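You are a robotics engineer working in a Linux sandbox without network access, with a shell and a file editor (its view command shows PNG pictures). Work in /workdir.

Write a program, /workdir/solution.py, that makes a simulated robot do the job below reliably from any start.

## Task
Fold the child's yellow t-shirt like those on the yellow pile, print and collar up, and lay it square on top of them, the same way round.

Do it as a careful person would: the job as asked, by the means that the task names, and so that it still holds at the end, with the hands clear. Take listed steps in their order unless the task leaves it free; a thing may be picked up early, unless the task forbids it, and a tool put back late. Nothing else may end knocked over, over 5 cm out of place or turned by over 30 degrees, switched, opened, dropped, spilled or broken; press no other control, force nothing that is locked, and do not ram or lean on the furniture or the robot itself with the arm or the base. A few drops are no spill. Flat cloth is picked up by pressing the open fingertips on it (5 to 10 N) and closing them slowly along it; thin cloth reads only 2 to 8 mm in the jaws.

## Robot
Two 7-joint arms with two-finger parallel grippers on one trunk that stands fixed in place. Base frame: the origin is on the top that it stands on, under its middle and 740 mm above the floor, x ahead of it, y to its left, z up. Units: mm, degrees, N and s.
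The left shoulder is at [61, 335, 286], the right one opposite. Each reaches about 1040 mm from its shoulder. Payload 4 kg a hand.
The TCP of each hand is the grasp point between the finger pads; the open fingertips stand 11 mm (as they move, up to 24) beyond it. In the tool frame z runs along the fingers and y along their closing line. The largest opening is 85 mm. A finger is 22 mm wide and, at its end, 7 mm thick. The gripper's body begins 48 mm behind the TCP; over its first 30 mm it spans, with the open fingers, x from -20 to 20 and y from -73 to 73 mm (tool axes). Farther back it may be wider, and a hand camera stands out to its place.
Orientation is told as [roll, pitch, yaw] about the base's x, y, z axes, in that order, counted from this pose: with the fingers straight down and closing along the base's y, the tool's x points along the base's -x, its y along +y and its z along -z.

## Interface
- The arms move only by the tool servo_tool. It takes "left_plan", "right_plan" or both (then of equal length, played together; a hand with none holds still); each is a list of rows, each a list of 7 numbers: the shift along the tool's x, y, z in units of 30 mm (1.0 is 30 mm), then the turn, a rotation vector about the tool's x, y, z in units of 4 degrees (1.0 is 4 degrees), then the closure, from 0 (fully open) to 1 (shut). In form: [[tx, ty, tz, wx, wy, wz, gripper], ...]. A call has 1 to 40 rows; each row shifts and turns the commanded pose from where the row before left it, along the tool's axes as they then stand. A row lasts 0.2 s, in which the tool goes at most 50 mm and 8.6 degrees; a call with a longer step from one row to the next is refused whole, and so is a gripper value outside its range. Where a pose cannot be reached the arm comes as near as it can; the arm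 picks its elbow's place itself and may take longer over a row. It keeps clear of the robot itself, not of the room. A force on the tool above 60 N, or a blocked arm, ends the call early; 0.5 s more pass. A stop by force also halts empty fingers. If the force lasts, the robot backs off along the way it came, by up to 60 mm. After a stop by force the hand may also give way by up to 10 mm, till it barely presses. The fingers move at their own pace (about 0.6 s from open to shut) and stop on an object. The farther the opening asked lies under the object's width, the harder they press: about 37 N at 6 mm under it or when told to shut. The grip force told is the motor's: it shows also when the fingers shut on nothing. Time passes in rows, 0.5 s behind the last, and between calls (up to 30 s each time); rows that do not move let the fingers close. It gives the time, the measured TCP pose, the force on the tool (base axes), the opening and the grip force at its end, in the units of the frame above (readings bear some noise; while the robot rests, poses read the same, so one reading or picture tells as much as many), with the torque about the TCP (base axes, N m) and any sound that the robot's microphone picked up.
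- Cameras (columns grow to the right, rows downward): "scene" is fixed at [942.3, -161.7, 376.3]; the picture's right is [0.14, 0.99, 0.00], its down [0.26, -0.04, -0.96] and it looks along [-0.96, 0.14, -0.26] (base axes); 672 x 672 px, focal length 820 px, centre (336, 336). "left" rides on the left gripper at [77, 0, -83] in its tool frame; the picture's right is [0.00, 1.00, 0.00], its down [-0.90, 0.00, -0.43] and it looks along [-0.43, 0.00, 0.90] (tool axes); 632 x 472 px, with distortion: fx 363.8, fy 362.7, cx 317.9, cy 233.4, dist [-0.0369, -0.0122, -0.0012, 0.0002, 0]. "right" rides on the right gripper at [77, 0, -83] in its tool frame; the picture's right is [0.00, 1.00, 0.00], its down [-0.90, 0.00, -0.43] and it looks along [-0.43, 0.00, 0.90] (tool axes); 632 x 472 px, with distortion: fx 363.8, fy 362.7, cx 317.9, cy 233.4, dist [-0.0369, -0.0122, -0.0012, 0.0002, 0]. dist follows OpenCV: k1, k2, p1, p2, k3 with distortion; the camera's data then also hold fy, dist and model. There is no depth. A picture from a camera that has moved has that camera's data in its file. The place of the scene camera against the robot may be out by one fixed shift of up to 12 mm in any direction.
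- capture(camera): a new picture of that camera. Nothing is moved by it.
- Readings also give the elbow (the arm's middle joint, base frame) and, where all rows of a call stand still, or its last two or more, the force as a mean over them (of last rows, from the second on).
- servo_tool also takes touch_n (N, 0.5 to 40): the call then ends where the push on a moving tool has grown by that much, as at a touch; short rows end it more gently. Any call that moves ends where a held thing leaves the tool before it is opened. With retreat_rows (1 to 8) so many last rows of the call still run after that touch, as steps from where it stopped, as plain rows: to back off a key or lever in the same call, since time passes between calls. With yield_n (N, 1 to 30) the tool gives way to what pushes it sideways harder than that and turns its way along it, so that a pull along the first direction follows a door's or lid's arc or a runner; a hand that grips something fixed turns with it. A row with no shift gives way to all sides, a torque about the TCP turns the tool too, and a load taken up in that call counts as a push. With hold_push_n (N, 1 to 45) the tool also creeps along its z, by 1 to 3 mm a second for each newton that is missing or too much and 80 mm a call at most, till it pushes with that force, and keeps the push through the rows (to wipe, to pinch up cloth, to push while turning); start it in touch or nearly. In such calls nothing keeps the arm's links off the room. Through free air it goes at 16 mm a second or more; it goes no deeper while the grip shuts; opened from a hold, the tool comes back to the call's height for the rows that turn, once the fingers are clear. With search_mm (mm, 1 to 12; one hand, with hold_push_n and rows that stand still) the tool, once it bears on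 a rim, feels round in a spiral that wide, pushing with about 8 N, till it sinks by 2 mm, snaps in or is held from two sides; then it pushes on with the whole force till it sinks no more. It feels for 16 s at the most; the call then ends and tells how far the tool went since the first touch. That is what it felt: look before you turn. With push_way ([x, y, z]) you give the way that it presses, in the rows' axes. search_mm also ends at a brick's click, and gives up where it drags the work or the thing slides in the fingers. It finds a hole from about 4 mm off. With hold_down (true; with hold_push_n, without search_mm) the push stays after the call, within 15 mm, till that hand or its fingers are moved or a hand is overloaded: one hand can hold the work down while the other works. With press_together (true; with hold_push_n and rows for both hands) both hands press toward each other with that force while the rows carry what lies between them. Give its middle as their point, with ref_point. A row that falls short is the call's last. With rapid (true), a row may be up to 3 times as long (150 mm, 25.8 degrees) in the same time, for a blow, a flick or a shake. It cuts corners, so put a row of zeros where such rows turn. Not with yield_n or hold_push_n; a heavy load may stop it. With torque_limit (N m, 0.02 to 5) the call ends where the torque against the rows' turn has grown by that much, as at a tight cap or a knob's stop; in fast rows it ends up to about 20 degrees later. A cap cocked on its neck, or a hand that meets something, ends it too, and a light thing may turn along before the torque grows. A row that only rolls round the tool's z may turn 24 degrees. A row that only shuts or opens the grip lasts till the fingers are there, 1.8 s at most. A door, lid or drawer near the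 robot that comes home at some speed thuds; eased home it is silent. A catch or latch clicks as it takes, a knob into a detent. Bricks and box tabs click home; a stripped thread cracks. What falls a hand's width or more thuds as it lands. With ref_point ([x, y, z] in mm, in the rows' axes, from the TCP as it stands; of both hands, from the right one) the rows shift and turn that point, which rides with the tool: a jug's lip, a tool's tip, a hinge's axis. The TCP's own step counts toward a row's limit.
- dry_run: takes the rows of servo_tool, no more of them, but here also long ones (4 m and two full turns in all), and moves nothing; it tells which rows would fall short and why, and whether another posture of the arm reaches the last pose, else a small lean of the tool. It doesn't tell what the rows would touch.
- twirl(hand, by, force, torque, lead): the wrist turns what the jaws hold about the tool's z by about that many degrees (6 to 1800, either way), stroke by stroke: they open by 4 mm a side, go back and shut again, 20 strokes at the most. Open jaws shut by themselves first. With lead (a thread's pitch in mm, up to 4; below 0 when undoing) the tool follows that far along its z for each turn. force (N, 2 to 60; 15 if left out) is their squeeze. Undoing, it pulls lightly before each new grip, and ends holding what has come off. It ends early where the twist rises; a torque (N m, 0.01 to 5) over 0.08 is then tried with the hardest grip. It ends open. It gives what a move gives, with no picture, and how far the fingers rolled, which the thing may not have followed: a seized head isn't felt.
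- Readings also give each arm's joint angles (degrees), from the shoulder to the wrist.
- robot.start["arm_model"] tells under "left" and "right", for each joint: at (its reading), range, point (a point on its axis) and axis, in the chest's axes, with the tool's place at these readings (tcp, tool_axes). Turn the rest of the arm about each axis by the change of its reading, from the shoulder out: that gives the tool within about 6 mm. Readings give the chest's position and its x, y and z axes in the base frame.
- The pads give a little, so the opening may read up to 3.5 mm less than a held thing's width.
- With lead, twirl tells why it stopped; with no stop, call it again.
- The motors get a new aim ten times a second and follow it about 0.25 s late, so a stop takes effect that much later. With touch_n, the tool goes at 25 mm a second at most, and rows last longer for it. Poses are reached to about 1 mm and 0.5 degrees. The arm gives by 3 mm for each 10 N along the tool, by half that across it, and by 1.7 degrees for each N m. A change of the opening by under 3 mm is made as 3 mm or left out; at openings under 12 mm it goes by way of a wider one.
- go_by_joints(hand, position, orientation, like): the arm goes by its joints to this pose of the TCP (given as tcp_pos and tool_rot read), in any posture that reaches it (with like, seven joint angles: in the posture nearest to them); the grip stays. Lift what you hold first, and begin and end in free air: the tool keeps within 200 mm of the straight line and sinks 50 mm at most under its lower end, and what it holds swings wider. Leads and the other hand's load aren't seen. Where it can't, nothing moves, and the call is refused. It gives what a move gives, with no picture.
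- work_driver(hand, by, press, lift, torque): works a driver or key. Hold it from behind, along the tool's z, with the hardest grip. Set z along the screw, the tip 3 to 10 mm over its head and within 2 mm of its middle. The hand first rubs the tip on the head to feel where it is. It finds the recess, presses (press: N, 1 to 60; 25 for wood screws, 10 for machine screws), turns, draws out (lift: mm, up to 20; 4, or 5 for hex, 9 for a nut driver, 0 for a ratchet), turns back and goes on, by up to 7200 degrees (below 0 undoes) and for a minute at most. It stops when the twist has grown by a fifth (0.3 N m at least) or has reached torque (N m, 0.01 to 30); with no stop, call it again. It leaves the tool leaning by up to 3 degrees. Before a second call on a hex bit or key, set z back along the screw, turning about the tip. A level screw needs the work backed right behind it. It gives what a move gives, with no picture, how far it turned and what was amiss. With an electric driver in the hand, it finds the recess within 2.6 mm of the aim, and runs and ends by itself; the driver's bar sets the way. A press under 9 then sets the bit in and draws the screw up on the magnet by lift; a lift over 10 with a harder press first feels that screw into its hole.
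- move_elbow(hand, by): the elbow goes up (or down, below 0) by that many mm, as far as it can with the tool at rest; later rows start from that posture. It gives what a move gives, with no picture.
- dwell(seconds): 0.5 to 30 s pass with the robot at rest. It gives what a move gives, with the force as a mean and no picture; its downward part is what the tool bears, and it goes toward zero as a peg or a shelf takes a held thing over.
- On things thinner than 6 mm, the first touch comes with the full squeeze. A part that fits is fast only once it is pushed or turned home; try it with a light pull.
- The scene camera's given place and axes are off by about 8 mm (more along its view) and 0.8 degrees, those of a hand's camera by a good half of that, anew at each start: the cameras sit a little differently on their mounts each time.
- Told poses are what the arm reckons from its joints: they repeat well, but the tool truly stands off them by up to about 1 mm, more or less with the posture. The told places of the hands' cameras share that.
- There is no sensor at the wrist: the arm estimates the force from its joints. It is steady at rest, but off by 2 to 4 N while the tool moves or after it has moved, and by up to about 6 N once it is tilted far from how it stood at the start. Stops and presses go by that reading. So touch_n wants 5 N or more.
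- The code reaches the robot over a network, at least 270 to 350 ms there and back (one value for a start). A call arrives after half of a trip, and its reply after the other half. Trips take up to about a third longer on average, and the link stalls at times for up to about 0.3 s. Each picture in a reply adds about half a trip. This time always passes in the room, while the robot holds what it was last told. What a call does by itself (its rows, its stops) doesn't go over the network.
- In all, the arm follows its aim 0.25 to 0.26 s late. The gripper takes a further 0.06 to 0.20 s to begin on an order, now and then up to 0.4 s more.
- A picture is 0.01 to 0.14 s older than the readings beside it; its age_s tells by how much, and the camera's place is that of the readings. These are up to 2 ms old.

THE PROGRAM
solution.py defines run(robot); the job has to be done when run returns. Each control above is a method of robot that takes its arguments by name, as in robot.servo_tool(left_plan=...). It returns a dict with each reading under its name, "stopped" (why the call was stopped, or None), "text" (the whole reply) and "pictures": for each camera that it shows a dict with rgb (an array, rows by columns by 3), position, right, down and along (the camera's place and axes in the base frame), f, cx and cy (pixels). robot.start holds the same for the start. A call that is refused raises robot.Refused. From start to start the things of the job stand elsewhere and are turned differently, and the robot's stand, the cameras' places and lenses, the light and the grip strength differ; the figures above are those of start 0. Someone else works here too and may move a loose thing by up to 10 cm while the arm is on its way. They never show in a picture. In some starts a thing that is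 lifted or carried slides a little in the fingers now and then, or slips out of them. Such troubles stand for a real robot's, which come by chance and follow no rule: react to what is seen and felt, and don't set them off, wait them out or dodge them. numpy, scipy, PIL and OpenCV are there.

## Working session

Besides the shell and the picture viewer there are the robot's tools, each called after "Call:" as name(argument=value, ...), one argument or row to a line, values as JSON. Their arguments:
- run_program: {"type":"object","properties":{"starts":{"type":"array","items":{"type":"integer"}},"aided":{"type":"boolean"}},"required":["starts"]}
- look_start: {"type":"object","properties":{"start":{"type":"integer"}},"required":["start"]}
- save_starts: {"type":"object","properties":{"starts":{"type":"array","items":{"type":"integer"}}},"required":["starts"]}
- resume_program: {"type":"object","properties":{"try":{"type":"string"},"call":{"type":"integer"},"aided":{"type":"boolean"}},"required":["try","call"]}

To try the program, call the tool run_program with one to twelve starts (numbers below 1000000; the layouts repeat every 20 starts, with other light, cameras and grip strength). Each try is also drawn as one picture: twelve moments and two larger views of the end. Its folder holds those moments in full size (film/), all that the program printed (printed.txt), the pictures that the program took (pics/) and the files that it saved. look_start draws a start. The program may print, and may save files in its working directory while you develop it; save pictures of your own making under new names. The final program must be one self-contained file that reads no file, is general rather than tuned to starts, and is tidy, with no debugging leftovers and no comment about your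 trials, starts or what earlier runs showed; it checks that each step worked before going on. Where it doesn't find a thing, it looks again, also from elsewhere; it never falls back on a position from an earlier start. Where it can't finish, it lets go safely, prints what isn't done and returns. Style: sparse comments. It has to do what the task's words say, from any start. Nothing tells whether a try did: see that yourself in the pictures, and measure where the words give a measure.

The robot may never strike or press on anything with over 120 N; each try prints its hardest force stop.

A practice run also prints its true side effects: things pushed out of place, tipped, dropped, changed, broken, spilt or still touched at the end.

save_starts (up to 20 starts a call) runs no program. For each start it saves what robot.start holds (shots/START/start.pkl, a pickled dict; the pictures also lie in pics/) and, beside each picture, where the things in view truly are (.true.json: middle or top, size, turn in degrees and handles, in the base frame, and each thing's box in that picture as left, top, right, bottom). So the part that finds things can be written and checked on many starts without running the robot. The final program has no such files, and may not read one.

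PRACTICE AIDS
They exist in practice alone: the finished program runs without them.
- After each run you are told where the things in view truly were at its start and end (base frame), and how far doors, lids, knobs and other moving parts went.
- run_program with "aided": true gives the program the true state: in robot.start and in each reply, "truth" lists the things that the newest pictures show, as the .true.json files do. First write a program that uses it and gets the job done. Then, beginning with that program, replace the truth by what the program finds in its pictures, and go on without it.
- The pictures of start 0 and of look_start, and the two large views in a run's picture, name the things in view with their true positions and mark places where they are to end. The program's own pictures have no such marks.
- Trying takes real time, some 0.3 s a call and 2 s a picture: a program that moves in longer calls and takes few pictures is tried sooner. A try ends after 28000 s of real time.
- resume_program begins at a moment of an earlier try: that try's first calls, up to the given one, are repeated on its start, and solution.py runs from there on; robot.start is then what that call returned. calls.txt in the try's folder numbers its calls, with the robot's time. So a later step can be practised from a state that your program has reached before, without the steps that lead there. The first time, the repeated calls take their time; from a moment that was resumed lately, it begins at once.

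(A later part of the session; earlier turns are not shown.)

```bash
cd /workdir && cat solution.py
```

```text
"""Folds a t-shirt that lies print down and lays it, print up, on the pile beside it.

Both sides go in, the hem goes up to the collar, the packet is turned half round under
the fingertips, and both hands lift it by its fold and turn it over onto the pile.
"""
from functools import partial

import cv2
import numpy as np
from scipy import ndimage, optimize, spatial, stats
from scipy.spatial.transform import Rotation

HANDS = ("left", "right")
SIDE = {"left": 1, "right": -1}
UP = np.array([0.0, 0.0, 1.0])
DOWN = np.diag([-1.0, 1.0, -1.0])

SHOULDER = {h: np.array([61.0, 335.0 * SIDE[h], 286.0]) for h in HANDS}
SHOULDER_ROOM = 135  # from a shoulder's column to the middle of a gripper's body
WRIST_BEHIND_TIPS = 334
WRIST_REACH = (274, 695)
REST_JOINTS = [-25, 28, -35, 95, 18, 62, 135]
SPLAY = 21  # outward lean that keeps the cameras of two facing hands apart
HALF_SPAN = 67  # the least that facing hands keep from their middle

SIDE_BITE, HEM_BITE, FOLD_BITE = 25, 20, 30  # cloth taken into the fingers
TAPER = 8  # the creases close in toward the hem, so that it stays hidden under the chest
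DRAG = 45  # how far the collar is drawn in on the pile

GRID_ORIGIN = np.array([0, -520])
GRID = np.moveaxis(np.mgrid[:680, :1180], 0, -1) + GRID_ORIGIN.astype(float)
NO_FIX = np.zeros(6)
NO_END = (np.inf, 0)


class Trouble(Exception):
    """A step did not work, and may be tried again."""


class CannotFinish(Exception):
    """The job has to be left undone."""


# ---------------------------------------------------------------- geometry

def turn(axis, degrees):
    return Rotation.from_rotvec(np.asarray(axis) / np.linalg.norm(axis) * degrees, degrees=True).as_matrix()


def tool(yaw=0, pitch=0, roll=0):
    return Rotation.from_euler("xyz", [roll, pitch, yaw], degrees=True).as_matrix() @ DOWN


def closure(width):
    return float(np.clip(1 - width / 85, 0, 1))


def tips_beyond_tcp(width):
    return np.sqrt(57.15 ** 2 - (width / 2 - 6) ** 2) - 32.97


def tips_at(point, R, width, inward=None):
    """Pose with the fingertips' lowest corner at point; with inward, that of the finger on that side."""
    point = point + UP * 11 * abs(R[2, 0])
    if inward is not None:
        point = point - R[:, 1] * np.sign(R[:, 1] @ inward) * width / 2
    return point - R[:, 2] * tips_beyond_tcp(width), R, closure(width)


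class Frame:
    """Axes on the table: a along the garment, b to the left of a."""

    def __init__(self, origin, yaw):
        self.origin = np.array([origin[0], origin[1], 0.0])
        self.yaw = yaw
        self.a = np.array([np.cos(np.radians(yaw)), np.sin(np.radians(yaw)), 0.0])
        self.b = np.cross(UP, self.a)

    def at(self, a, b, z=0):
        return self.origin + a * self.a + b * self.b + z * UP

    def local(self, points):
        offset = np.asarray(points)[..., :2] - self.origin[:2]
        return offset @ self.a[:2], offset @ self.b[:2]

    def ahead(self, a):
        return Frame(self.at(a, 0), self.yaw)

    def toward(self, other, share):
        return Frame(self.origin + (other.origin - self.origin) * share, self.yaw + (other.yaw - self.yaw) * share)


def out_of_reach(hand, point, R):
    distance = np.linalg.norm(point - R[:, 2] * WRIST_BEHIND_TIPS - SHOULDER[hand])
    return max(0, WRIST_REACH[0] - distance, distance - WRIST_REACH[1])


def upright(hand, point, F, roll=0, pitch=0):
    """Rotation of a hand that closes along F.b, as near to pitch as the arm reaches, and its pitch."""
    def rotation(p):
        return turn(F.a, roll) @ tool(F.yaw, p)

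    best = min(range(-30, 46), key=lambda p: abs(p - pitch) + 10 * out_of_reach(hand, point, rotation(p)))
    return rotation(best), best


def splayed(hand, F, pitch, splay=SPLAY):
    return turn(F.b, pitch) @ turn(F.a, -SIDE[hand] * splay) @ tool(F.yaw + SIDE[hand] * 90)


def crowded(points, F, pitch):
    """Whether one of two facing hands comes too near a shoulder."""
    bodies = [points[h] - splayed(h, F, pitch)[:, 2] * 110 for h in HANDS]
    return any(np.linalg.norm((body - SHOULDER[h])[:2]) < SHOULDER_ROOM for body in bodies for h in HANDS)


def facing(points, F, pitch):
    """Rotations of two facing hands that close along F.a, as near to pitch as the arms can go."""
    while pitch < 42 and crowded(points, F, pitch):
        pitch += 1

    def cost(angles, hand):
        beyond = out_of_reach(hand, points[hand], splayed(hand, F, *angles))
        return (angles[0] - pitch) ** 2 + 3 * (angles[1] - SPLAY) ** 2 + 100 * beyond ** 2

    found = {h: optimize.minimize(cost, [pitch, SPLAY], args=(h,), bounds=[(-20, 45), (SPLAY, 45)]).x for h in HANDS}
    return {h: splayed(h, F, *found[h]) for h in HANDS}


def pair(F, span, z=0):
    return {h: F.at(0, SIDE[h] * span, z) for h in HANDS}


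def holding(F, span, z, pitch):
    """Fingertip points and rotations of two hands that hold an edge across F."""
    points = pair(F, span, z)
    return points, facing(points, F, pitch)


# ---------------------------------------------------------------- arms

class Arms:
    """Moves the hands through poses (position, rotation, closure) given in the base frame."""

    def __init__(self, robot):
        self.robot = robot
        self.now = robot.start
        self.aim = {h: self.measured(h) + (closure(self.width(h)),) for h in HANDS}

    def measured(self, hand):
        roll, pitch, yaw = self.now[hand + "_tool_rot"]
        return np.array(self.now[hand + "_tcp_pos"], float), tool(yaw, pitch, roll)

    def width(self, hand):
        return self.now[hand + "_gripper_width"]

    def shifted(self, hand, by, grip=None):
        position, R, closed = self.aim[hand]
        return position + by, R, closed if grip is None else grip

    def resume(self, grips):
        for hand, grip in grips.items():
            self.aim[hand] = self.measured(hand) + (grip,)

    def rows(self, ways, step):
        rows, at = {h: [] for h in ways}, dict(self.aim)
        for goals in zip(*ways.values()):
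            goals = dict(zip(ways, goals))
            shift = {h: goals[h][0] - at[h][0] for h in ways}
            spin = {h: Rotation.from_matrix(at[h][1].T @ goals[h][1]).as_rotvec(degrees=True) for h in ways}
            count = int(max(max(np.linalg.norm(shift[h]) / step, np.linalg.norm(spin[h]) / 8.3) for h in ways)) + 1
            for h in ways:
                for i in range(count):
                    R = at[h][1] @ Rotation.from_rotvec(spin[h] * i / count, degrees=True).as_matrix()
                    grip = at[h][2] + (goals[h][2] - at[h][2]) * (i + 1) / count
                    rows[h].append([*(R.T @ shift[h] / count / 30), *(spin[h] / count / 4), min(max(grip, 0), 1)])
            at.update(goals)
        return rows

    def move(self, ways, step=45, **options):
        """Plays hand -> poses. Returns whether an asked-for touch ended the move."""
        rows = self.rows(ways, step)
        for first in range(0, len(next(iter(rows.values()))), 40):
            plans = {h + "_plan": rows[h][first:first + 40] for h in ways}
            try:
                self.now = self.robot.servo_tool(**plans, **options)
            except self.robot.Refused as refusal:
                self.resume({h: self.aim[h][2] for h in ways})
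                raise Trouble(f"a move was refused ({refusal})") from None
            short = "out of reach" in self.now["text"]
            if self.now["stopped"] or short:
                self.resume({h: plans[h + "_plan"][-1][6] for h in ways})
            if self.now["stopped"]:
                if "touch_n" in options:
                    return True
                raise Trouble(f"a move was stopped ({self.now['stopped']})")
            if short:
                if any(np.linalg.norm(self.aim[h][0] - ways[h][-1][0]) > 15 for h in ways):
                    raise Trouble("a pose was out of reach")
                return False
        self.aim.update({h: ways[h][-1] for h in ways})
        return False

    def rest(self, hands=HANDS):
        """Takes the hands to their own sides and the arms to their usual posture."""
        blocked = [hand for hand in hands if not self.go_to_rest(hand)]
        for hand in blocked:
            if not self.go_to_rest(hand):
                self.move({hand: [self.rest_pose(hand)]})

    def rest_pose(self, hand):
        return np.array([430.0, 360.0 * SIDE[hand], 240.0]), tool(35 * SIDE[hand]), self.aim[hand][2]

    def go_to_rest(self, hand):
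        pose = self.rest_pose(hand)
        usual = np.abs(np.subtract(self.now[hand + "_joint angles"], REST_JOINTS)).max() < 20
        if usual and np.linalg.norm(self.aim[hand][0] - pose[0]) < 5:
            return True
        try:
            self.now = self.robot.go_by_joints(hand=hand, position=pose[0].tolist(),
                                               orientation=[0, 0, 35 * SIDE[hand]], like=REST_JOINTS)
        except self.robot.Refused:
            return False
        self.aim[hand] = self.measured(hand) + pose[2:] if self.now["stopped"] else pose
        return not self.now["stopped"]

    def touch(self, hand, point, R, start):
        """Lowers the open fingertips onto what lies at point and returns their height."""
        self.move({hand: [tips_at(point + UP * (start + 70), R, 85), tips_at(point + UP * start, R, 85)]})
        if not self.move({hand: [tips_at(point - UP * 5, R, 85)]}, step=3, touch_n=6):
            raise Trouble("the fingertips felt nothing")
        return self.aim[hand][0][2] - tips_at(point, R, 85)[0][2]

    def pinch(self, points, R, bite, inward, height, thickness):
        """One finger pins the cloth at the point while the other sweeps the edge up against it."""
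        def pose(hand, above, share):
            return tips_at(points[hand] + UP * (height[hand] + above), R[hand], (bite + 8) * share, inward)

        self.move({h: [pose(h, 10, 1)] for h in points})
        self.move({h: [pose(h, 0, 1)] for h in points}, step=6)
        self.move({h: [pose(h, 0, max(0, 1 - i / 5.5))[:2] + pose(h, 0, (6 - i) / 5)[2:] for i in range(1, 7)]
                   for h in points})
        if min(self.width(h) for h in points) < thickness:
            self.let_go({h: points[h] + UP * (height[h] + 6) for h in points}, R, -inward, width=30)
            raise Trouble("the fingers did not catch the cloth's edge")

    def carry(self, path, step, no_return=1.0):
        """Takes the cloth through (points, rotations). If a hand loses it before the share no_return
        of the path, what is still held is taken back; later on the path is finished."""
        hands = list(path[0][0])
        ways = {h: [self.aim[h]] + [tips_at(points[h], R[h], 0) for points, R in path] for h in hands}
        try:
            self.move({h: ways[h][1:] for h in hands}, step)
            if min(self.width(h) for h in hands) < 0.6:
                raise Trouble("the cloth slipped out of the fingers")
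        except Trouble:
            at = sum(np.linalg.norm([pose[0] - self.aim[h][0] for pose in ways[h]], axis=1) for h in hands).argmin()
            if at <= no_return * len(path):
                self.move({h: ways[h][at::-1] for h in hands}, step)
                raise
            self.move({h: ways[h][min(at + 1, len(path)):] for h in hands}, step)

    def let_go(self, points, R, way, brush=35, dip=2, width=20):
        """Opens, and strokes the pinched edge flat on the way out."""
        self.move({h: [tips_at(points[h] + way, R[h], 0)[:2] + (closure(width),),
                       tips_at(points[h] + way * 5, R[h], width),
                       tips_at(points[h] + way * (5 + brush) / 2 - UP * dip, R[h], width),
                       tips_at(points[h] + way * brush - UP * dip, R[h], width),
                       tips_at(points[h] + way * (brush + 10) + UP * 35, R[h], width)] for h in points})

    def withdraw(self):
        """Opens what is shut and lifts the hands clear."""
        shut = {h: [self.shifted(h, UP * 3, closure(35))] * 2 for h in HANDS if self.aim[h][2] > closure(15)}
        if shut:
            self.move(shut)
        low = {h: [self.shifted(h, UP * (170 - self.aim[h][0][2]))] for h in HANDS if self.aim[h][0][2] < 150}
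        if low:
            self.move(low)


# ---------------------------------------------------------------- vision

def camera_pose(picture, fix):
    axes = np.stack([picture["right"], picture["down"], picture["along"]], 1)
    return picture["position"] + axes @ fix[:3], axes @ Rotation.from_rotvec(fix[3:], degrees=True).as_matrix()


def from_above(picture, z, fix):
    """The picture laid onto the level z at 1 mm a pixel; black where the camera does not see."""
    position, axes = camera_pose(picture, fix)
    rays = (np.dstack([GRID, np.full(GRID.shape[:2], z)]) - position) @ axes
    depth = np.maximum(rays[..., 2], 1)
    x, y = rays[..., 0] / depth, rays[..., 1] / depth
    k1, k2, p1, p2, k3 = picture.get("dist", np.zeros(5))
    r2 = np.minimum(x * x + y * y, 2)
    scale = 1 + r2 * (k1 + r2 * (k2 + r2 * k3))
    u = picture["cx"] + picture["f"] * (x * scale + 2 * p1 * x * y + p2 * (r2 + 2 * x * x))
    v = picture["cy"] + picture.get("fy", picture["f"]) * (y * scale + p1 * (r2 + 2 * y * y) + 2 * p2 * x * y)
    u[r2 >= 2] = -9
    rgb = cv2.GaussianBlur(np.ascontiguousarray(picture["rgb"]), (0, 0), 0.7)
    return cv2.remap(rgb, u.astype(np.float32), v.astype(np.float32), cv2.INTER_LINEAR)


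def colours(image):
    """Masks of the yellow cloth with its red print, of the print alone, and of the grey table."""
    r, g, b = np.moveaxis(image.astype(np.float32) + 1, -1, 0)
    warm = (b < 0.72 * g) & (r > 35)
    cloth_tone = np.median((g / r)[warm]) if warm.any() else 0.8
    printed = (g < 0.85 * cloth_tone * r) & (r > 45)
    grey = (b > 0.8 * g) & (g > 0.8 * r) & (g > 8)
    table_tone = np.median(g[grey]) if grey.any() else 0
    return warm | printed, printed, grey & (g > 0.45 * table_tone)


def table_end(pictures, fix):
    """x of the table's far edge at y = 0, and its slope: the last long line where the grey top ends."""
    points = []
    for picture in pictures:
        warm, _, grey = colours(from_above(picture, 0, fix))
        grey = ndimage.binary_opening(grey, np.ones((13, 13)))
        points.append(GRID[:-7][grey[:-7] & ~grey[1:-6] & warm[7:]])
    x, y = np.concatenate(points).T
    slopes, places = np.arange(-0.15, 0.15, 0.005), np.arange(len(GRID) + 1) + GRID_ORIGIN[0]
    votes = np.array([np.convolve(np.histogram(x - s * y, places - 0.5)[0], [1, 2, 2, 2, 1], "same") for s in slopes])
    if votes.max() < 100:
        return NO_END
    last = np.flatnonzero(votes.max(0) > 0.5 * votes.max())[-1]
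    votes[:, :max(0, last - 25)] = 0
    slope, place = np.unravel_index(votes.argmax(), votes.shape)
    return places[place], slopes[slope]


def profile(out, across, low, high):
    """How far an outline reaches in each narrow band between low and high."""
    bands = [(c, out[np.abs(across - c) <= 2]) for c in np.arange(low, high, 4)]
    found = np.array([(c, values.max()) for c, values in bands if len(values)])
< truncated lines 337-556 >
...0]
        self.see_pile([350, shirt.middle[1] + 320])
        self.crease = self.pile.width / 2 - 2

    def see_pile(self, spot):
        pile = self.eyes.find("pile", "left", spot, 290, 30, lambda p: p.has_print() and 15000 < p.area < 50000)
        if pile.print_box(pile.square(0).centre())[0][0] < 0:
            raise CannotFinish("the pile's collars do not point toward the robot")
        self.pile = pile

    def see_shirt(self):
        height, z = (260, 13) if self.folded else (335, 3)
        shirt = self.eyes.find("shirt", "right", self.spot, height, z, lambda p: p.area > 15000 and not p.has_print())
        shirt.square(shirt.fold_heading(self.heading) if self.folded else self.heading)
        self.shirt, self.heading = shirt, shirt.frame.yaw
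        self.spot = shirt.centre().origin + [0 if self.folded else 30, 0, 0]
        if self.folded and shirt.length > 0.85 * self.full_length:
            self.folded, self.packet_length = False, None
            raise Trouble("the hem has fallen back")
        if not self.folded and self.table_left() > 10:
            self.full_length = max(self.full_length, shirt.length)

    def table_left(self):
        """Room between the shirt and the table's end."""
        x, y = self.shirt.outline.T
        return (self.eyes.table_x(y) - x).min()

    def make_sure_unmoved(self, hand):
        if self.eyes.view(hand, self.shirt.view.z).find_again(self.shirt):
            raise Trouble("the shirt was moved")

    def centre_line(self):
        """Frame at the hem, on the line from the middle of the neck to the middle of the open shirt's hem."""
        shirt = self.shirt
        neck = shirt.b[shirt.a < 9 - shirt.length]
        neck = (neck.min() + neck.max()) / 2
        guesses = [0] + [side * (shirt.side_at(side, -25) - self.half_width) for side in (1, -1)]
        hem = min(guesses, key=lambda b: abs(b - neck))
        hem = hem if abs(hem - neck) < 18 else neck
        return Frame(shirt.frame.at(0, hem), shirt.frame.yaw + np.degrees(np.arctan2(hem - neck, shirt.length)))

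    def loose_edges(self, side):
        """For each hand, the place (a, b) on the edge where that side still lies outside its crease."""
        a, b = self.centre_line().local(self.shirt.outline)
        b = b * side
        sleeve, hem = HANDS[::side]
        tip = np.argmax(np.where(a < -0.5 * self.shirt.length, b, 0))
        corner = np.argmax(np.where(a > -0.15 * self.shirt.length, b + 0.15 * a, -np.inf))
        hem_end = a[(b > b[corner] - 35) & (b < b[corner] - 15)].max(initial=a[corner])
        along = min(a[corner], hem_end - 20)
        edges = {sleeve: (a[tip] + 2, b[tip]), hem: (along, np.median(profile(b, a, along - 10, along + 10)[1]))}
        return {h: edge for h, edge in edges.items() if edge[1] > self.crease + (26 if h == sleeve else 18)}

    # -- handling

    def grasp(self, points, R, bite, inward, height, thickness, via):
        self.arms.rest()
        self.arms.move({h: [tips_at(points[h] + via[h] + UP * 110, R[h], bite + 8, inward),
                            tips_at(points[h] + UP * 55, R[h], bite + 8, inward)] for h in points})
        self.make_sure_unmoved("right" if "right" in points else "left")
        self.arms.pinch(points, R, bite, inward, height, thickness)

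    def grasp_end(self, way, bite, pitch, height, thickness):
        """Takes the straight end, which faces away from the robot (way 1) or toward it (-1), by its corners.
        Returns its frame, pointing away from the robot, and half the distance between the hands."""
        shirt = self.shirt
        F = Frame(shirt.frame.origin, shirt.frame.yaw - 180 * (way < 0))
        span = max(HALF_SPAN, shirt.width / 2 - 24)
        points = {h: F.at(way * (shirt.end_at(way * SIDE[h] * span) - bite), SIDE[h] * span) for h in HANDS}
        self.grasp(points, facing(points, F, pitch), bite, -way * F.a, dict.fromkeys(HANDS, height), thickness,
                   {h: SIDE[h] * F.b * 70 + F.a * 20 for h in HANDS})
        return F, span

    def press_and_slide(self, point, R, by, shift):
        """Presses the open fingertips on the shirt, turns it about them and shifts it."""
        arms = self.arms
        arms.move({"right": [tips_at(point + UP * 100, R, 85)]})
        self.make_sure_unmoved("right")
        height = arms.touch("right", point, R, 35) - 1
        if height > 22:
            raise Trouble("the fingers did not land on the shirt")
        point = point + UP * height
        way = [tips_at(point, turn(UP, t) @ R, 85) for t in np.linspace(0, by, int(abs(by) / 6) + 2)]
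        self.spot, self.heading = self.spot + shift, self.heading + by
        arms.move({"right": way + [tips_at(point + shift, way[-1][1], 85)]}, step=15)
        arms.move({"right": [arms.shifted("right", UP * 40), arms.shifted("right", UP * 130)]}, step=30)
        arms.rest(["right"])

    def draw_back(self, attempt):
        """Draws a shirt that reaches the table's end toward the robot by its neck."""
        shirt = self.shirt
        F = self.centre_line()
        point = F.at(65 - shirt.length, 0)
        distance = min(self.full_length - shirt.length + 30 + 15 * attempt, point[0] - 120)
        if distance < 10:
            raise CannotFinish("the shirt has no room on the table")
        R, _ = upright("right", point - F.a * distance, F)
        self.press_and_slide(point, R, 0, -F.a * distance)

    def fold_side(self, side, attempt):
        arms, F, edges = self.arms, self.centre_line(), self.loose_edges(side)
        sleeve = HANDS[::side][0]
        inward, bite = -side * F.b, SIDE_BITE + 3 * attempt
        points = {h: F.at(a, side * (b - bite)) for h, (a, b) in edges.items()}
        R, pitch = {}, {}
        for h in edges:
            R[h], pitch[h] = upright(h, points[h], F, -4 * side)
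        self.grasp(points, R, bite, inward, {h: 0.5 * (h == sleeve) - 0.4 * attempt for h in edges}, 0.6,
                   {h: F.a * 40 * (h == sleeve) for h in edges})

        # The far side is left room for the fingers by drawing the shirt away from the pile.
        gap = spatial.cKDTree(self.pile.outline).query(self.shirt.outline)[0].min()
        draw = -inward * max(0, 50 - gap) * (side < 0 and len(edges) == 2)
        path = [({h: points[h] + draw + UP * 5 for h in edges}, R)]
        for t in np.linspace(0, 1, 13)[1:]:
            points, R = {}, {}
            for h, (a, b) in edges.items():
                crease, slack, low = (self.crease, 16, 14 + 2 * side) if h == sleeve else (self.crease - TAPER, 5, 12)
                radius = b - bite - crease
                points[h] = draw + F.at(a - radius * (1 - np.cos(np.pi * t)) * TAPER / 300,
                                        side * (crease + radius * np.cos(np.pi * t) + slack * t),
                                        4 + 0.55 * max(radius, 0) * np.sin(np.pi * t) + (low - 4) * min(1, 3 * t))
                R[h], _ = upright(h, points[h], F, -4 * side * (1 - t), pitch[h] * (1 - t))
            path.append((points, R))
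        arms.carry(path, 35, no_return=0.45)
        arms.let_go(points, R, inward)
        arms.move({h: [arms.shifted(h, UP * 100 + (F.a * 20 - inward * 90 if h == sleeve else inward * 150))]
                   for h in edges})

    def fold_half(self, attempt):
        arms, length, bite = self.arms, self.shirt.length, HEM_BITE + 3 * attempt
        F, span = self.grasp_end(1, bite, 8, 2 - 0.5 * attempt, 1)

        # The strip is first drawn outward, so that the hands can stay upright over the collar.
        chest = self.full_length / 2 - 2
        fold_x = min(460, self.eyes.table_x(F.origin[1]) - 35)
        draw = max(15, fold_x - F.at(chest - 15 - length, 0)[0])
        crease, radius = draw + chest - length, length - chest - bite
        self.spot = self.spot + F.a * draw / 2
        arms.carry([holding(F.ahead(draw * t - bite), span, 15, 8) for t in (0.2, 0.6, 1)], 35)
        path = [holding(F.ahead(crease + radius * np.cos(np.pi * t) + 14 * t), span,
                        15 + 0.65 * radius * np.sin(np.pi * t) + 3 * t, 8 * (1 - t))
                for t in np.linspace(0, 1, 15)[1:]]
        arms.carry(path, 35, no_return=0.45)
        self.spot, self.folded = F.at(crease - chest / 2, 0), True
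        arms.let_go(*path[-1], -F.a)
        arms.move({h: [arms.shifted(h, F.a * 80 + SIDE[h] * F.b * 70 + UP * 110)] for h in HANDS})

    def lifting_place(self):
        """Where the middle of the packet's fold should lie for both hands to reach it well."""
        y = min(0, self.pile.outline[:, 1].min() - self.shirt.width / 2 - 45)
        return np.array([min(340, self.eyes.table_x(y) - self.packet_length + 25), y, 0])

    def ready_to_lift(self):
        F = self.shirt.frame
        off = F.origin - self.lifting_place()
        return abs(F.yaw - 180) < 12 and -25 < off[0] < 60 and abs(off[1]) < 35

    def turn_round(self, attempt):
        """Turns the packet's fold toward the robot and slides it to the lifting place."""
        F = self.shirt.frame
        middle = F.at(-self.packet_length / 2, 0)
        goal = self.lifting_place() + [self.packet_length / 2 + 5, 0, 0]
        by = (180 - F.yaw + 270) % 360 - 270
        by += np.clip(by / 20, -3, 3)
        start = np.clip(0, -200 - by, 0) if by < -100 else -60
        self.press_and_slide(middle, tool(start), by, goal - middle)

    def pile_height(self):
        self.see_pile(self.pile.middle)
        F = self.pile.frame
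        point = F.at(-0.35 * self.pile.length, 0)
        top = self.arms.touch("left", point, upright("left", point + UP * 35, F)[0], 75)
        self.arms.withdraw()
        if top < 12:
            raise Trouble("the fingers did not land on the pile")
        return top

    def lay_on_pile(self, attempt):
        arms, top = self.arms, self.pile_height()
        bite, lean = FOLD_BITE + 3 * attempt, -11
        F, span = self.grasp_end(-1, bite, lean, 7 - attempt, 4.5 - attempt)
        hang = self.packet_length + 8 - 0.7 * bite
        collar = -self.packet_length / 2 - 12

        def drag_on(G):
            return next((d for d in range(DRAG, 15, -2) if not crowded(pair(G.ahead(collar - d), span), G, 30)), 15)

        def swing(start, end):
            return [holding(start.toward(end, t * t * (3 - 2 * t)), span, top + hang + 20, 0)
                    for t in np.linspace(0, 1, 15)]

        path = [holding(F.ahead(bite + 0.7 * hang * (1 - np.cos(t * np.pi / 2))), span,
                        12 + (hang - 10) * np.sin(t * np.pi / 2), lean * (1 - t)) for t in np.linspace(0, 1, 8)[1:]]
        G = self.pile.centre()
        over = G.ahead(collar - drag_on(G))
        arms.carry(path + swing(F.ahead(bite + 0.7 * hang), over), 30)
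        moved = self.eyes.view("right", self.pile.view.z).find_again(self.pile)
        if moved:
            G = Frame(G.origin[:2] + moved[1], G.yaw + moved[0])
            arms.carry(swing(over, G.ahead(collar - drag_on(G))), 30, no_return=-1)

        # The collar comes down short of its place, and is drawn in so that both halves lie taut.
        drag, path = drag_on(G), []
        for t in np.linspace(0, 1, 15):
            forward = 0.9 * t + 0.1 * np.sin(t * np.pi / 2)
            high = 0.9 * (1 - t) + 0.1 * np.cos(t * np.pi / 2)
            path.append(holding(G.ahead(collar + hang * forward - drag * (1 - t)), span,
                                top + hang * high + 16 * t - 0.7 * drag * (1 - t), 20 * t))
        self.target = G
        arms.carry(path, 25, no_return=-1)
        arms.let_go(*path[-1], G.a, brush=30, dip=0, width=30)
        arms.move({h: [arms.shifted(h, SIDE[h] * G.b * 50 + UP * 110 - G.a * 30)] for h in HANDS})

    # -- the course of the work

    def check_packet(self):
        shirt = self.shirt
        if self.table_left() > 14 or self.packet_length is None:
            self.packet_length = shirt.length
        box = np.ptp(shirt.a) * np.ptp(shirt.b)
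        if abs(self.packet_length - self.pile.length) > 45 or abs(shirt.width - self.pile.width) > 40 \
                or shirt.area < 0.7 * box:
            raise CannotFinish("it has fallen into a heap that the hands cannot straighten")

    def check_pile(self):
        G, pile = self.target, self.pile
        stack = self.eyes.find("pile", "left", G.origin, 290, 48, Patch.has_print)
        a, b = G.local(stack.outline)
        near = np.abs(b) < pile.width
        beyond = max(np.abs(a[near]).max() - pile.length / 2, np.abs(b[a < 0.4 * pile.length]).max() - pile.width / 2)
        if beyond > 30:
            raise CannotFinish(f"it lies on the pile, but {beyond:.0f} mm past its edge")
        (middle, size), (model_middle, model_size) = stack.print_box(G), pile.print_box(pile.centre())
        if np.any(np.abs(middle - model_middle) > [45, 25]) or np.any(np.abs(size / model_size - 1.1) > 0.2):
            raise CannotFinish("it lies on the pile, but its print does not show smooth in the middle")

    def next_step(self):
        if self.folded:
            self.check_packet()
            if not self.ready_to_lift():
                return "turning the packet round", self.turn_round
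            return "laying it on the pile", self.lay_on_pile
        draw_back = "drawing it back from the table's end", self.draw_back
        if self.shirt.length < self.full_length - 15 and self.table_left() < 5:
            return draw_back
        if self.shirt.length < self.full_length - 45:
            raise CannotFinish("it has fallen into a heap that the hands cannot straighten")
        for side, name in ((-1, "right"), (1, "left")):
            if self.loose_edges(side):
                return f"folding the {name} side in", partial(self.fold_side, side)
        return draw_back if self.table_left() < 5 else ("folding the hem up", self.fold_half)

    def work(self):
        """Looks, does the step that the shirt calls for, and looks again."""
        attempts = {}
        while self.target is None:
            name = "looking at it"
            try:
                if self.crease is None:
                    self.survey()
                self.see_shirt()
                name, step = self.next_step()
                step(attempts.get(name, 0))
            except Trouble as trouble:
                print(f"While {name}: {trouble}.")
                self.arms.withdraw()
                self.arms.rest()
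            attempts[name] = attempts.get(name, 0) + 1
            if attempts[name] >= 4 and self.target is None:
                raise CannotFinish(f"{name} did not work")
        self.check_pile()


def run(robot):
    job = Job(robot)
    try:
        job.work()
        print("The shirt lies folded on the pile.")
    except (Trouble, CannotFinish) as reason:
        print(f"Not done: the shirt is not folded square on the pile ({reason}).")
    try:
        job.arms.withdraw()
        job.arms.rest()
    except Trouble as trouble:
        print(f"The hands could not go back to rest: {trouble}.")
```

View /workdir/v/a.jpg

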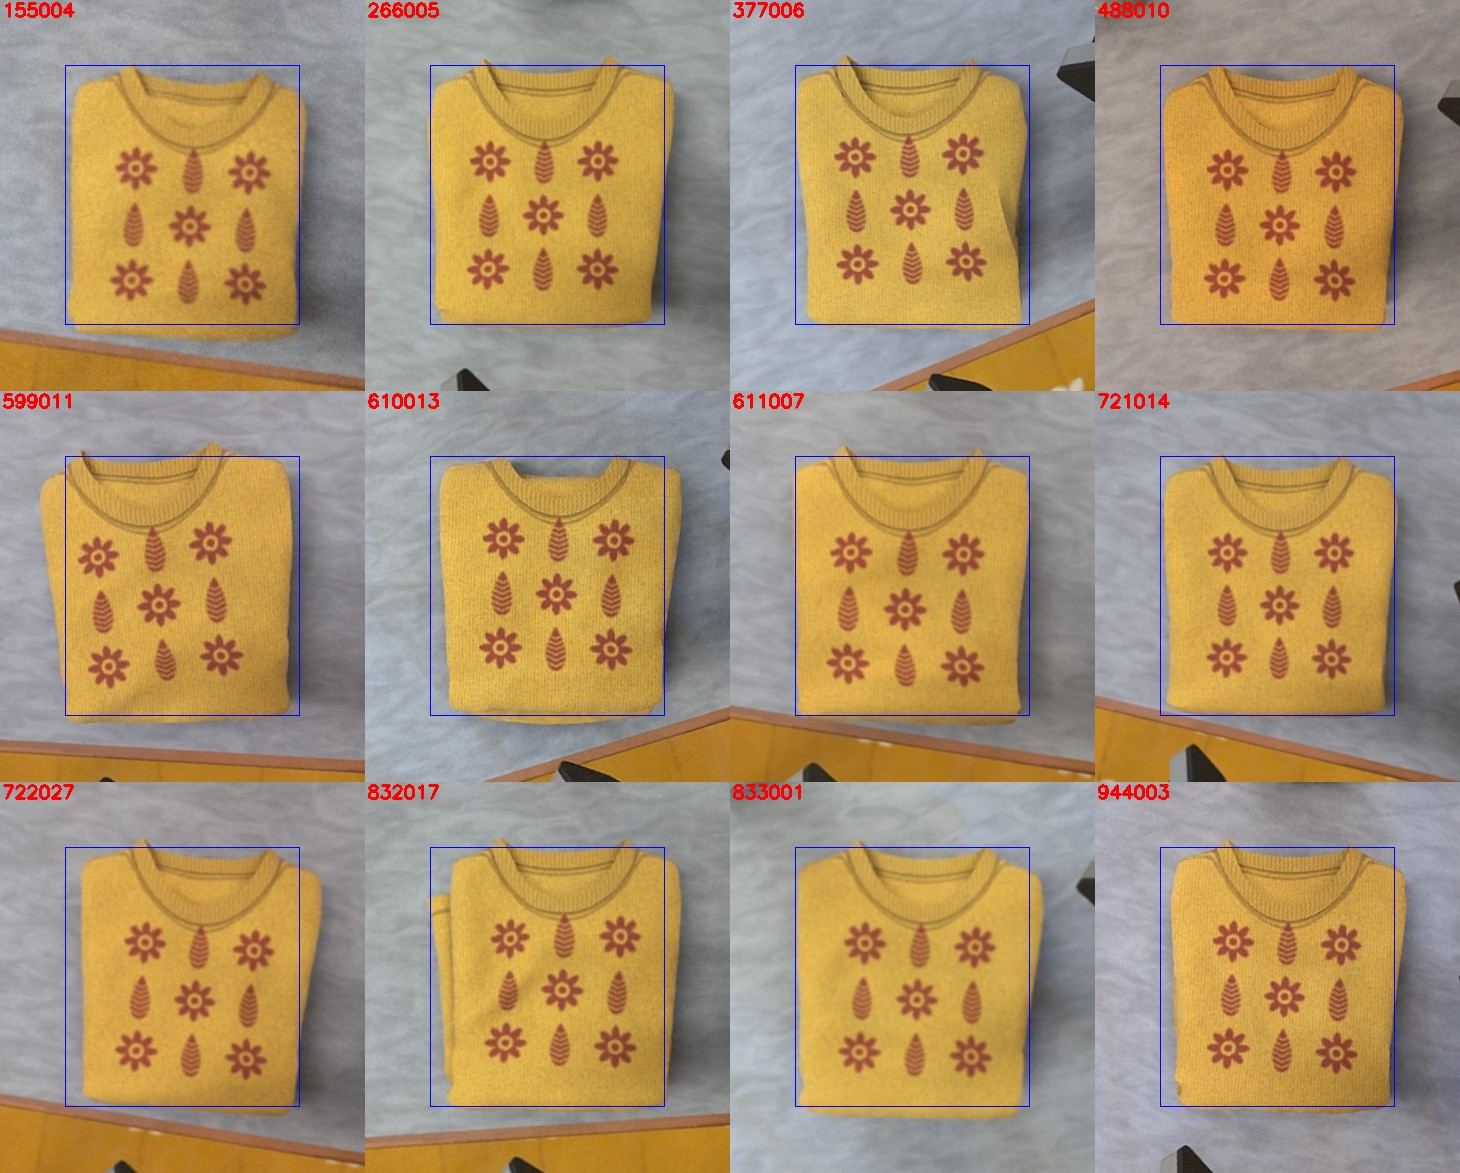

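```bash
cd /workdir && sed -n 335,560p solution.py
```

```text
    bands = [(c, out[np.abs(across - c) <= 2]) for c in np.arange(low, high, 4)]
    found = np.array([(c, values.max()) for c, values in bands if len(values)])
    if len(found) < 4:
        raise Trouble("a garment's outline has no straight edges")
    return found.T


class View:
    """A hand camera's picture laid onto the level z, without what lies past the table's end."""

    def __init__(self, picture, fix, z, table):
        self.picture, self.fix, self.z, self.table = picture, fix, z, table
        self.image = from_above(picture, z, fix)
        position, _ = camera_pose(picture, fix)
        ground = position[:2] + (GRID - position[:2]) * position[2] / (position[2] - z)
        on_table = ground[..., 0] <= table[0] + table[1] * ground[..., 1] + 1
        self.cloth, self.printed, self.grey = colours(self.image * on_table[..., None])

    def patches(self):
        labels, count = ndimage.label(ndimage.binary_opening(self.cloth, np.ones((7, 7))))
        areas = np.bincount(labels.ravel())
        return [Patch(ndimage.binary_fill_holes(labels == i), self) for i in range(1, count + 1) if areas[i] > 6000]

    def find_again(self, patch):
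        """The turn (about its middle) and shift that the patch has had since it was seen; None if it lies still."""
        steps = np.arange(-120, 121, 4)
        shifts = np.stack(np.meshgrid(steps, steps), -1).reshape(-1, 2)
        angles = np.arange(-30, 31, 3)

        def sample(mask, offset, angle):
            points = (patch.outline + offset * patch.normal - patch.middle)[::8] @ turn(UP, angle)[:2, :2].T
            cells = np.rint(points + patch.middle + shifts[:, None] - GRID_ORIGIN)
            return ndimage.map_coordinates(mask, np.moveaxis(cells, -1, 0), order=0)

        score = np.array([np.sum(sample(self.cloth, -8, t) & sample(self.grey, 8, t), 1) for t in angles])
        in_place = score[np.abs(angles) <= 3][:, np.linalg.norm(shifts, axis=1) < 7].max()
        if in_place >= 0.7 * score.max():
            return None
        best = np.argwhere(score >= 0.93 * score.max())
        return np.median(angles[best[:, 0]]), np.median(shifts[best[:, 1]], 0)


class Patch:
    """A garment seen from above, with a frame in the middle of its straight end (hem or fold)."""

    def __init__(self, mask, view):
        contour = max(cv2.findContours(mask.astype(np.uint8), cv2.RETR_EXTERNAL, cv2.CHAIN_APPROX_NONE)[0], key=len)
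        points = ndimage.gaussian_filter1d(contour[:, 0, ::-1].astype(float), 2, axis=0, mode="wrap") + GRID_ORIGIN
        tangent = np.roll(points, -5, 0) - np.roll(points, 5, 0)
        normal = tangent[:, ::-1] * [1, -1] / np.maximum(np.linalg.norm(tangent, axis=1), 1e-6)[:, None]
        self.view = view
        self.area = mask.sum()
        self.middle = GRID[mask].mean(0)
        self.normal = normal * np.sign(np.sum((points - self.middle) * normal))
        self.outline = points + 0.5 * self.normal
        self.uncut = points[:, 0] < view.table[0] + view.table[1] * points[:, 1] - 6
        self.print_points = GRID[view.printed & ndimage.binary_erosion(mask, iterations=12)]
        self.frame = self.a = self.b = self.width = self.length = None

    def outline_with(self, fix):
        """Where the outline lies if the camera sits on its mount as fix says."""
        view = self.view
        position, axes = camera_pose(view.picture, view.fix)
        rays = (np.column_stack([self.outline, np.full(len(self.outline), view.z)]) - position) @ axes
        position, axes = camera_pose(view.picture, fix)
        rays = rays @ axes.T
        return (position + rays * (view.z - position[2]) / rays[:, 2:])[:, :2]

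    def square(self, heading):
        """Fits the straight end that faces about along heading, and the sides next to it."""
        grain = np.angle(np.sum((self.normal @ [1, 1j]) ** 4), deg=True) / 4
        F = Frame(self.middle, heading + (grain - heading + 45) % 90 - 45)
        for _ in range(3):
            a, b = F.local(self.outline)
            low, high = max(a.min() + 50, a.max() - 190), a.max() - 20
            left, right = (stats.theilslopes(*profile(s * b, a, low, high)[::-1])[:2] for s in (1, -1))
            sides = [s * (line[1] + line[0] * (low + high) / 2) for s, line in ((1, left), (-1, right))]
            end = stats.theilslopes(*profile(a, b, sides[1] + 15, sides[0] - 15)[::-1])[:2]
            slope = (left[0] - right[0] - 2 * end[0]) / 4
            mid = np.mean(sides)
            reach = end[1] + end[0] * mid
            F = Frame(F.at(reach, mid + slope * (reach - (low + high) / 2)), F.yaw + np.degrees(np.arctan(slope)))
        self.frame, self.width = F, sides[0] - sides[1]
        self.a, self.b = F.local(self.outline)
        self.length = -self.a.min()
        return self

    def centre(self):
        return self.frame.ahead(-self.length / 2)

    def end_at(self, b):
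        return np.median(profile(self.a, self.b, b - 10, b + 10)[1])

    def side_at(self, side, a):
        return np.median(profile(side * self.b, self.a, a - 10, a + 10)[1])

    def has_print(self):
        return len(self.print_points) > 0.025 * self.area

    def print_box(self, F):
        """Middle and size of the print in the axes of F."""
        low, high = np.percentile(F.local(self.print_points), [1, 99], axis=1)
        return (low + high) / 2, high - low

    def seam_at(self, heading):
        """Strength of the darkest line along the end that faces heading."""
        F = self.square(heading).frame
        a, b = np.mgrid[-55:-8, -45:45]
        cells = np.moveaxis(F.at(a[..., None], b[..., None])[..., :2] - GRID_ORIGIN, -1, 0)
        lines = ndimage.gaussian_laplace(np.log(self.view.image[..., 1] + np.float32(5)), 1.5)
        return np.median(ndimage.uniform_filter1d(ndimage.map_coordinates(lines, cells, order=1), 15).max(0))

    def fold_heading(self, expected):
        """A packet's fold is the end without the seams of hem and collar."""
        turned = self.seam_at(expected) > max(0.01, 3 * self.seam_at(expected + 180))
        return (expected + 180 * turned + 90) % 360 - 90


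def mount_error(reference, patches, same_camera):
    """Shift and turn of a camera on its mount that bring its outlines of one flat thing onto the reference."""
    def outlines(fix):
        first = reference.outline_with(fix) if same_camera else reference.outline
        return first, [patch.outline_with(fix) for patch in patches]

    def gaps(fix, pairs):
        first, others = outlines(fix)
        across = [np.sum((points[i] - first[j]) * reference.normal[j], 1) for points, (i, j) in zip(others, pairs)]
        return np.concatenate(across + [fix / [3, 3, 5, 0.3, 0.3, 0.4]])

    fix = NO_FIX
    for limit in (20, 8, 4):
        first, others = outlines(fix)
        pairs = []
        for points, patch in zip(others, patches):
            distance, nearest = spatial.cKDTree(first).query(points)
            alike = np.sum(patch.normal * reference.normal[nearest], 1) > 0.9
            good = np.flatnonzero((distance < limit) & alike & patch.uncut & reference.uncut[nearest])[::4]
            pairs.append((good, nearest[good]))
        fix = optimize.least_squares(gaps, fix, args=(pairs,), loss="soft_l1").x
    matched = pairs and all(len(good) > 50 for good, _ in pairs)
    if not matched or np.abs(fix[:3]).max() > 20 or np.abs(fix[3:]).max() > 2:
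        raise Trouble("the views of the shirt do not agree")
    return fix


class Eyes:
    def __init__(self, arms):
        self.arms = arms
        self.fix = dict.fromkeys(HANDS, NO_FIX)
        self.table = NO_END

    def table_x(self, y):
        return self.table[0] + self.table[1] * y

    def view(self, hand, z):
        picture = self.arms.robot.capture(camera=hand)["pictures"][hand]
        if self.table is NO_END:
            self.table = table_end([picture], self.fix[hand])
        return View(picture, self.fix[hand], z, self.table)

    def look(self, hand, spot, height, z, yaw=None):
        """A view straight down onto spot."""
        yaw = (45 if hand == "left" else 0) if yaw is None else yaw
        self.arms.rest([h for h in HANDS if h != hand])
        self.arms.move({hand: [(Frame(spot, yaw).at(35, 0, height), tool(yaw, 25), 0.0)]})
        return self.view(hand, z)

    def find(self, name, hand, spot, height, z, fits):
        """The patch nearest to spot that fits, seen from right above it."""
        spot = np.array(spot[:2], float)
        for offset in ([0, 0], [0, -110], [0, 110], [-70, 0], [50, 0]):
            place = spot + offset
            for _ in range(3):
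                found = [p for p in self.look(hand, place, height, z).patches() if fits(p)]
                if not found:
                    break
                patch = min(found, key=lambda p: np.linalg.norm(p.middle - spot))
                if np.linalg.norm(patch.middle - place) < 70 or np.linalg.norm(patch.middle + [50, 0] - place) < 50:
                    return patch
                place = patch.middle + [20, 0]
        raise CannotFinish(f"the {name} was not found")

    def calibrate(self, shirt):
        """Finds how both hand cameras sit on their mounts, from more views of the flat shirt."""
        def same(view):
            return [patch for patch in view.patches() if patch.area > 50000]

        x, y = shirt.middle
        near = self.look("right", [x + 110, y - 70], 170, 3, 0)
        turned = self.look("right", [x + 30, y - 30], 320, 3, -90)
        self.fix["right"] = mount_error(shirt, same(near) + same(turned), True)
        self.table = table_end([view.picture for view in (shirt.view, near, turned)], self.fix["right"])
        shirt.outline = shirt.outline_with(self.fix["right"])
        self.arms.rest()
        self.fix["left"] = mount_error(shirt, same(self.look("left", [x + 70, y + 150], 290, 3)), False)


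# ---------------------------------------------------------------- the job

class Job:
    def __init__(self, robot):
        self.arms = Arms(robot)
        self.eyes = Eyes(self.arms)
        self.shirt = self.pile = None
        self.spot = np.array([340.0, 0.0])  # where the shirt is expected,
        self.heading = 0.0  # and which way its hem or fold faces
        self.half_width = self.full_length = self.crease = None
        self.folded = False
        self.packet_length = None
        self.target = None  # the pile's frame, once the shirt lies on it

    # -- looking

    def survey(self):
        self.arms.rest()
        shirt = self.eyes.find("shirt", "right", self.spot, 335, 3, lambda p: p.area > 70000 and not p.has_print())
        self.eyes.calibrate(shirt)
        shirt.square(0)
        if shirt.a[np.abs(shirt.b).argmax()] > -shirt.length / 2:
            raise CannotFinish("the shirt does not lie with its collar toward the robot")
        self.half_width, self.full_length = shirt.width / 2, shirt.length
        self.spot = shirt.centre().origin + [30, 0, 0]
        self.see_pile([350, shirt.middle[1] + 320])
        self.crease = self.pile.width / 2 - 2

    def see_pile(self, spot):
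```

```bash
cd /workdir && ls dev; ls runs/021_start832017 runs/021_start832017/pics runs/021_start832017/film; cat runs/021_start832017/calls.txt | head -120; cat dev/replay.py; cat dev/ends.py; cat dev/build.sh; cat dev/hook.py; cat dev/var.py
```

```text
build.sh
dbg.py
e1.py
e2.py
e3.py
e4.py
e5.py
e6.py
e7.py
edges.py
edges2.py
ends.py
hang.py
hook.py
lib0.py
main.py
main_v2.py
main_v2b.py
main_v3.py
main_v4.py
main_v5.py
main_v6.py
measure.py
reach.py
replay.py
seen.py
sheet.py
stages.py
t1.py
t2.py
t3.py
t4.py
t5.py
tops.py
var.py
vis.py
runs/021_start832017:
calls.txt
film
film.png
pics
printed.txt
solution.py

runs/021_start832017/film:
00_0s.png
01_15s.png
02_32s.png
03_46s.png
04_65s.png
05_77s.png
06_96s.png
07_108s.png
08_132s.png
09_153s.png
10_181s.png
11_203s.png

runs/021_start832017/pics:
000_left.json
000_left.png
000_right.json
000_right.png
000_scene.json
000_scene.png
005_right.json
005_right.png
007_right.json
007_right.png
010_right.json
010_right.png
014_left.json
014_left.png
016_left.json
016_left.png
021_right.json
021_right.png
025_right.json
025_right.png
037_right.json
037_right.png
041_right.json
041_right.png
053_right.json
053_right.png
057_right.json
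057_right.png
071_right.json
071_right.png
073_right.json
073_right.png
083_right.json
083_right.png
087_left.json
087_left.png
094_right.json
094_right.png
101_right.json
101_right.png
108_left.json
108_left.png
1 2.2 s go_by_joints
2 4.4 s go_by_joints
3 7.8 s servo_tool
4 8.1 s capture
5 11.0 s servo_tool
6 11.3 s capture
7 14.7 s servo_tool
8 15.0 s capture
9 20.2 s go_by_joints
10 22.0 s servo_tool
11 22.3 s capture
12 25.0 s servo_tool
13 25.3 s capture
14 28.6 s go_by_joints
15 32.0 s servo_tool
16 32.3 s capture
17 36.6 s go_by_joints
18 40.4 s servo_tool
19 40.7 s capture
20 43.1 s servo_tool
21 44.3 s servo_tool
22 46.3 s servo_tool
23 49.7 s servo_tool
24 51.6 s servo_tool
25 53.6 s servo_tool
26 55.7 s go_by_joints
27 57.6 s servo_tool
28 57.9 s capture
29 61.7 s go_by_joints
30 65.5 s servo_tool
31 65.8 s capture
32 67.9 s servo_tool
33 69.1 s servo_tool
34 71.1 s servo_tool
35 74.6 s servo_tool
36 76.5 s servo_tool
37 78.5 s servo_tool
38 82.9 s go_by_joints
39 85.1 s servo_tool
40 85.4 s capture
41 89.1 s go_by_joints
42 92.9 s servo_tool
43 93.1 s capture
44 95.8 s servo_tool
45 97.0 s servo_tool
46 99.0 s servo_tool
47 101.4 s servo_tool
48 106.2 s servo_tool
49 108.0 s servo_tool
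50 109.7 s servo_tool
51 113.4 s go_by_joints
52 116.4 s servo_tool
53 116.7 s capture
54 118.7 s servo_tool
55 119.0 s capture
56 121.0 s servo_tool
57 124.0 s servo_tool
58 132.0 s servo_tool
59 134.2 s servo_tool
60 144.3 s go_by_joints
61 147.6 s servo_tool
62 147.9 s capture
63 152.5 s go_by_joints
64 154.1 s servo_tool
65 154.4 s capture
66 157.4 s servo_tool
67 161.1 s servo_tool
68 162.5 s servo_tool
69 164.8 s go_by_joints
70 167.8 s servo_tool
71 168.1 s capture
72 169.7 s servo_tool
73 170.9 s servo_tool
74 172.9 s servo_tool
75 181.3 s servo_tool
76 181.6 s capture
77 186.4 s servo_tool
78 188.6 s servo_tool
79 190.7 s servo_tool
80 197.6 s go_by_joints
81 199.6 s servo_tool
82 199.9 s capture
83 202.6 s go_by_joints
import sys,glob; sys.path.insert(0,'/workdir/dev')
from vis import *
import main as M
class FakeArms:
    def __init__(s,d):
        s.files=[f for f in sorted(glob.glob(d+'/pics/*.png')) if not f.split('/')[-1].startswith('000')]; s.robot=s
    def capture(s,camera):
        f=s.files.pop(0); assert camera in f,(camera,f); s.last=f
        return {"pictures":{camera:load(f)}}
    def rest(s,*a): pass
    def move(s,*a,**k): pass
def job(d):
    j=M.Job.__new__(M.Job); j.arms=FakeArms(d); j.eyes=M.Eyes(j.arms); j.spot=np.array([340.,0]); return j
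if __name__=='__main__':
    j=job(sys.argv[1])
    old=M.Eyes.view
    def view(s,h,z):
        v=old(s,h,z); print(s.arms.last[-13:],np.round(s.table,3),[(int(q.area),q.middle.round().tolist(),len(q.print_points)) for q in v.patches()]); return v
    M.Eyes.view=view
    try: j.survey()
    except Exception as e: print(repr(e))
    print(j.eyes.fix)
import sys,glob,re,json; sys.path.insert(0,'/workdir/dev')
from vis import *
# final top view of the pile, with the pile's true box
out,cols,s=sys.argv[1],int(sys.argv[2]),float(sys.argv[3])
PILE={0:(367,256,-1),1:(305,425,-14),2:(357,339,-2),3:(282,363,13),4:(361,334,8),5:(283,353,10),6:(394,356,-22),7:(416,368,9),8:(419,268,0),9:(359,349,12),10:(304,421,-16),11:(351,400,3),12:(358,305,-5),13:(395,359,-17),14:(410,355,14),15:(363,282,10),16:(379,393,-4),17:(364,332,-4),18:(417,229,7),19:(342,262,9)}
ims=[]
for d in sys.argv[4:]:
    k=int(d.split('start')[-1].split('_')[0].strip('/'))
    x,y,yaw=PILE[k%20]
    p=load(sorted(glob.glob(f'{d}/pics/*_left.png'))[-1])
    a,b=np.meshgrid(np.arange(-150,150,1/s),np.arange(-140,140,1/s),indexing='ij')
    c,n=np.cos(np.radians(yaw)),np.sin(np.radians(yaw))
    uv=project(p,np.stack([x+a*c-b*n,y+a*n+b*c,a*0+52],-1)).astype(np.float32)
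    im=cv2.remap(p['rgb'],uv[...,0],uv[...,1],cv2.INTER_CUBIC)
    im=np.clip(im*(215/np.percentile(im[...,0],90)),0,255).astype(np.uint8)
    cv2.rectangle(im,(int(50*s),int(50.5*s)),(int(230*s),int(249.5*s)),(0,0,255),1)
    cv2.putText(im,str(k),(2,16),0,0.6,(255,0,0),2); ims.append(im)
while len(ims)%cols: ims.append(ims[0]*0)
cv2.imwrite(out,np.vstack([np.hstack(ims[i:i+cols]) for i in range(0,len(ims),cols)])[:,:,::-1],[1,90])
cd /workdir && cat dev/main.py dev/hook.py dev/var.py > solution.py && python -c "import solution" && date


import os
def log(*a): print(*a, file=open("log.txt", "a"))
def number(): return int(os.getcwd().split("start")[-1].split("_")[0])
V = dict(drop=None)
def say(s, tag):
    r = s.now
    log(f"[{tag}] t={r['t']}")
    for h in HANDS:
        log("   ", h, r[h+"_tcp_pos"], r[h+"_tool_rot"], "F", r[h+"_wrist_force"], "w", r[h+"_gripper_width"], r[h+"_grip_force"], "J", r[h+"_joint angles"])
    for x in r.get("truth") or []:
        if x["name"] == "yellow t-shirt": log("T", tag, x)
def after(cls, name, fn):
    old = getattr(cls, name)
    def new(self, *a, **k):
        r = None
        try:
            r = old(self, *a, **k); return r
        finally:
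            try: fn(self, r, *a)
            except Exception as e: log("HOOK", name, repr(e))
    setattr(cls, name, new)
after(Arms, "pinch", lambda s, r, *a: say(s, "shut"))
after(Arms, "carry", lambda s, r, *a: say(s, "carried"))
after(Arms, "touch", lambda s, r, *a: log("TOUCH", r))
after(Arms, "move", lambda s, r, *a: ("out of reach" in s.now["text"] or s.now["stopped"] and not r) and log("SHORT", s.now["stopped"], [l for l in s.now["text"].splitlines() if "reach" in l]))
after(View, "find_again", lambda s, r, *a: r and log("MOVED", r))
after(Eyes, "calibrate", lambda s, r, *a: log("FIX", [f.round(1).tolist() for f in s.fix.values()], s.table))
after(Job, "see_pile", lambda s, r, *a: log("PILE", s.pile.centre().origin.round(1), round(s.pile.frame.yaw, 1), round(s.pile.length), round(s.pile.width)))
after(Job, "see_shirt", lambda s, r: (log("SHIRT", s.folded, s.shirt.frame.origin.round(1), round(s.heading, 1), round(s.shirt.length), round(s.shirt.width), round(s.shirt.area / np.ptp(s.shirt.a) / np.ptp(s.shirt.b), 2), "left", round(s.table_left())), say(s.arms, "seen")))
after(Job, "next_step", lambda s, r: log("STEP", r[0], [] if s.folded else [{h: np.round(e).tolist() for h, e in s.loose_edges(k).items()} for k in (-1, 1)]))
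after(Job, "check_pile", lambda s, r: say(s.arms, "end"))
CARRIES = [0]
_carry, _move = Arms.carry, Arms.move
def carry(self, path, step, **k):
    CARRIES[0] += 1
    if V["drop"] and V["drop"][0] == CARRIES[0]:
        _, hands, share = V["drop"]
        def move(ways, step):
            del self.move
            n = int(len(path) * share)
            _move(self, {h: w[:n] + [p[:2] + (closure(20) if h in hands else 1.0,) for p in (w[n - 1], w[n - 1], w[n])] for h, w in ways.items()}, step)
            raise Trouble("test drop")
        self.move = move
    return _carry(self, path, step, **k)
Arms.carry = carry
_run = run
def run(robot):
    var = VAR.get(number(), {}); log(var)
    V.update(var); globals().update({k: v for k, v in var.items() if k.isupper()})
    _run(robot)
VAR = {21: dict(drop=(1, ["left"], 0.35)), 22: dict(drop=(2, ["left"], 0.7)), 28: dict(drop=(2, ["right"], 0.6)),
       23: dict(drop=(4, ["right"], 0.2)), 24: dict(drop=(4, ["left"], 0.55)), 25: dict(drop=(3, ["left"], 0.7)),
       29: dict(drop=(6, ["left"], 0.5))}
```

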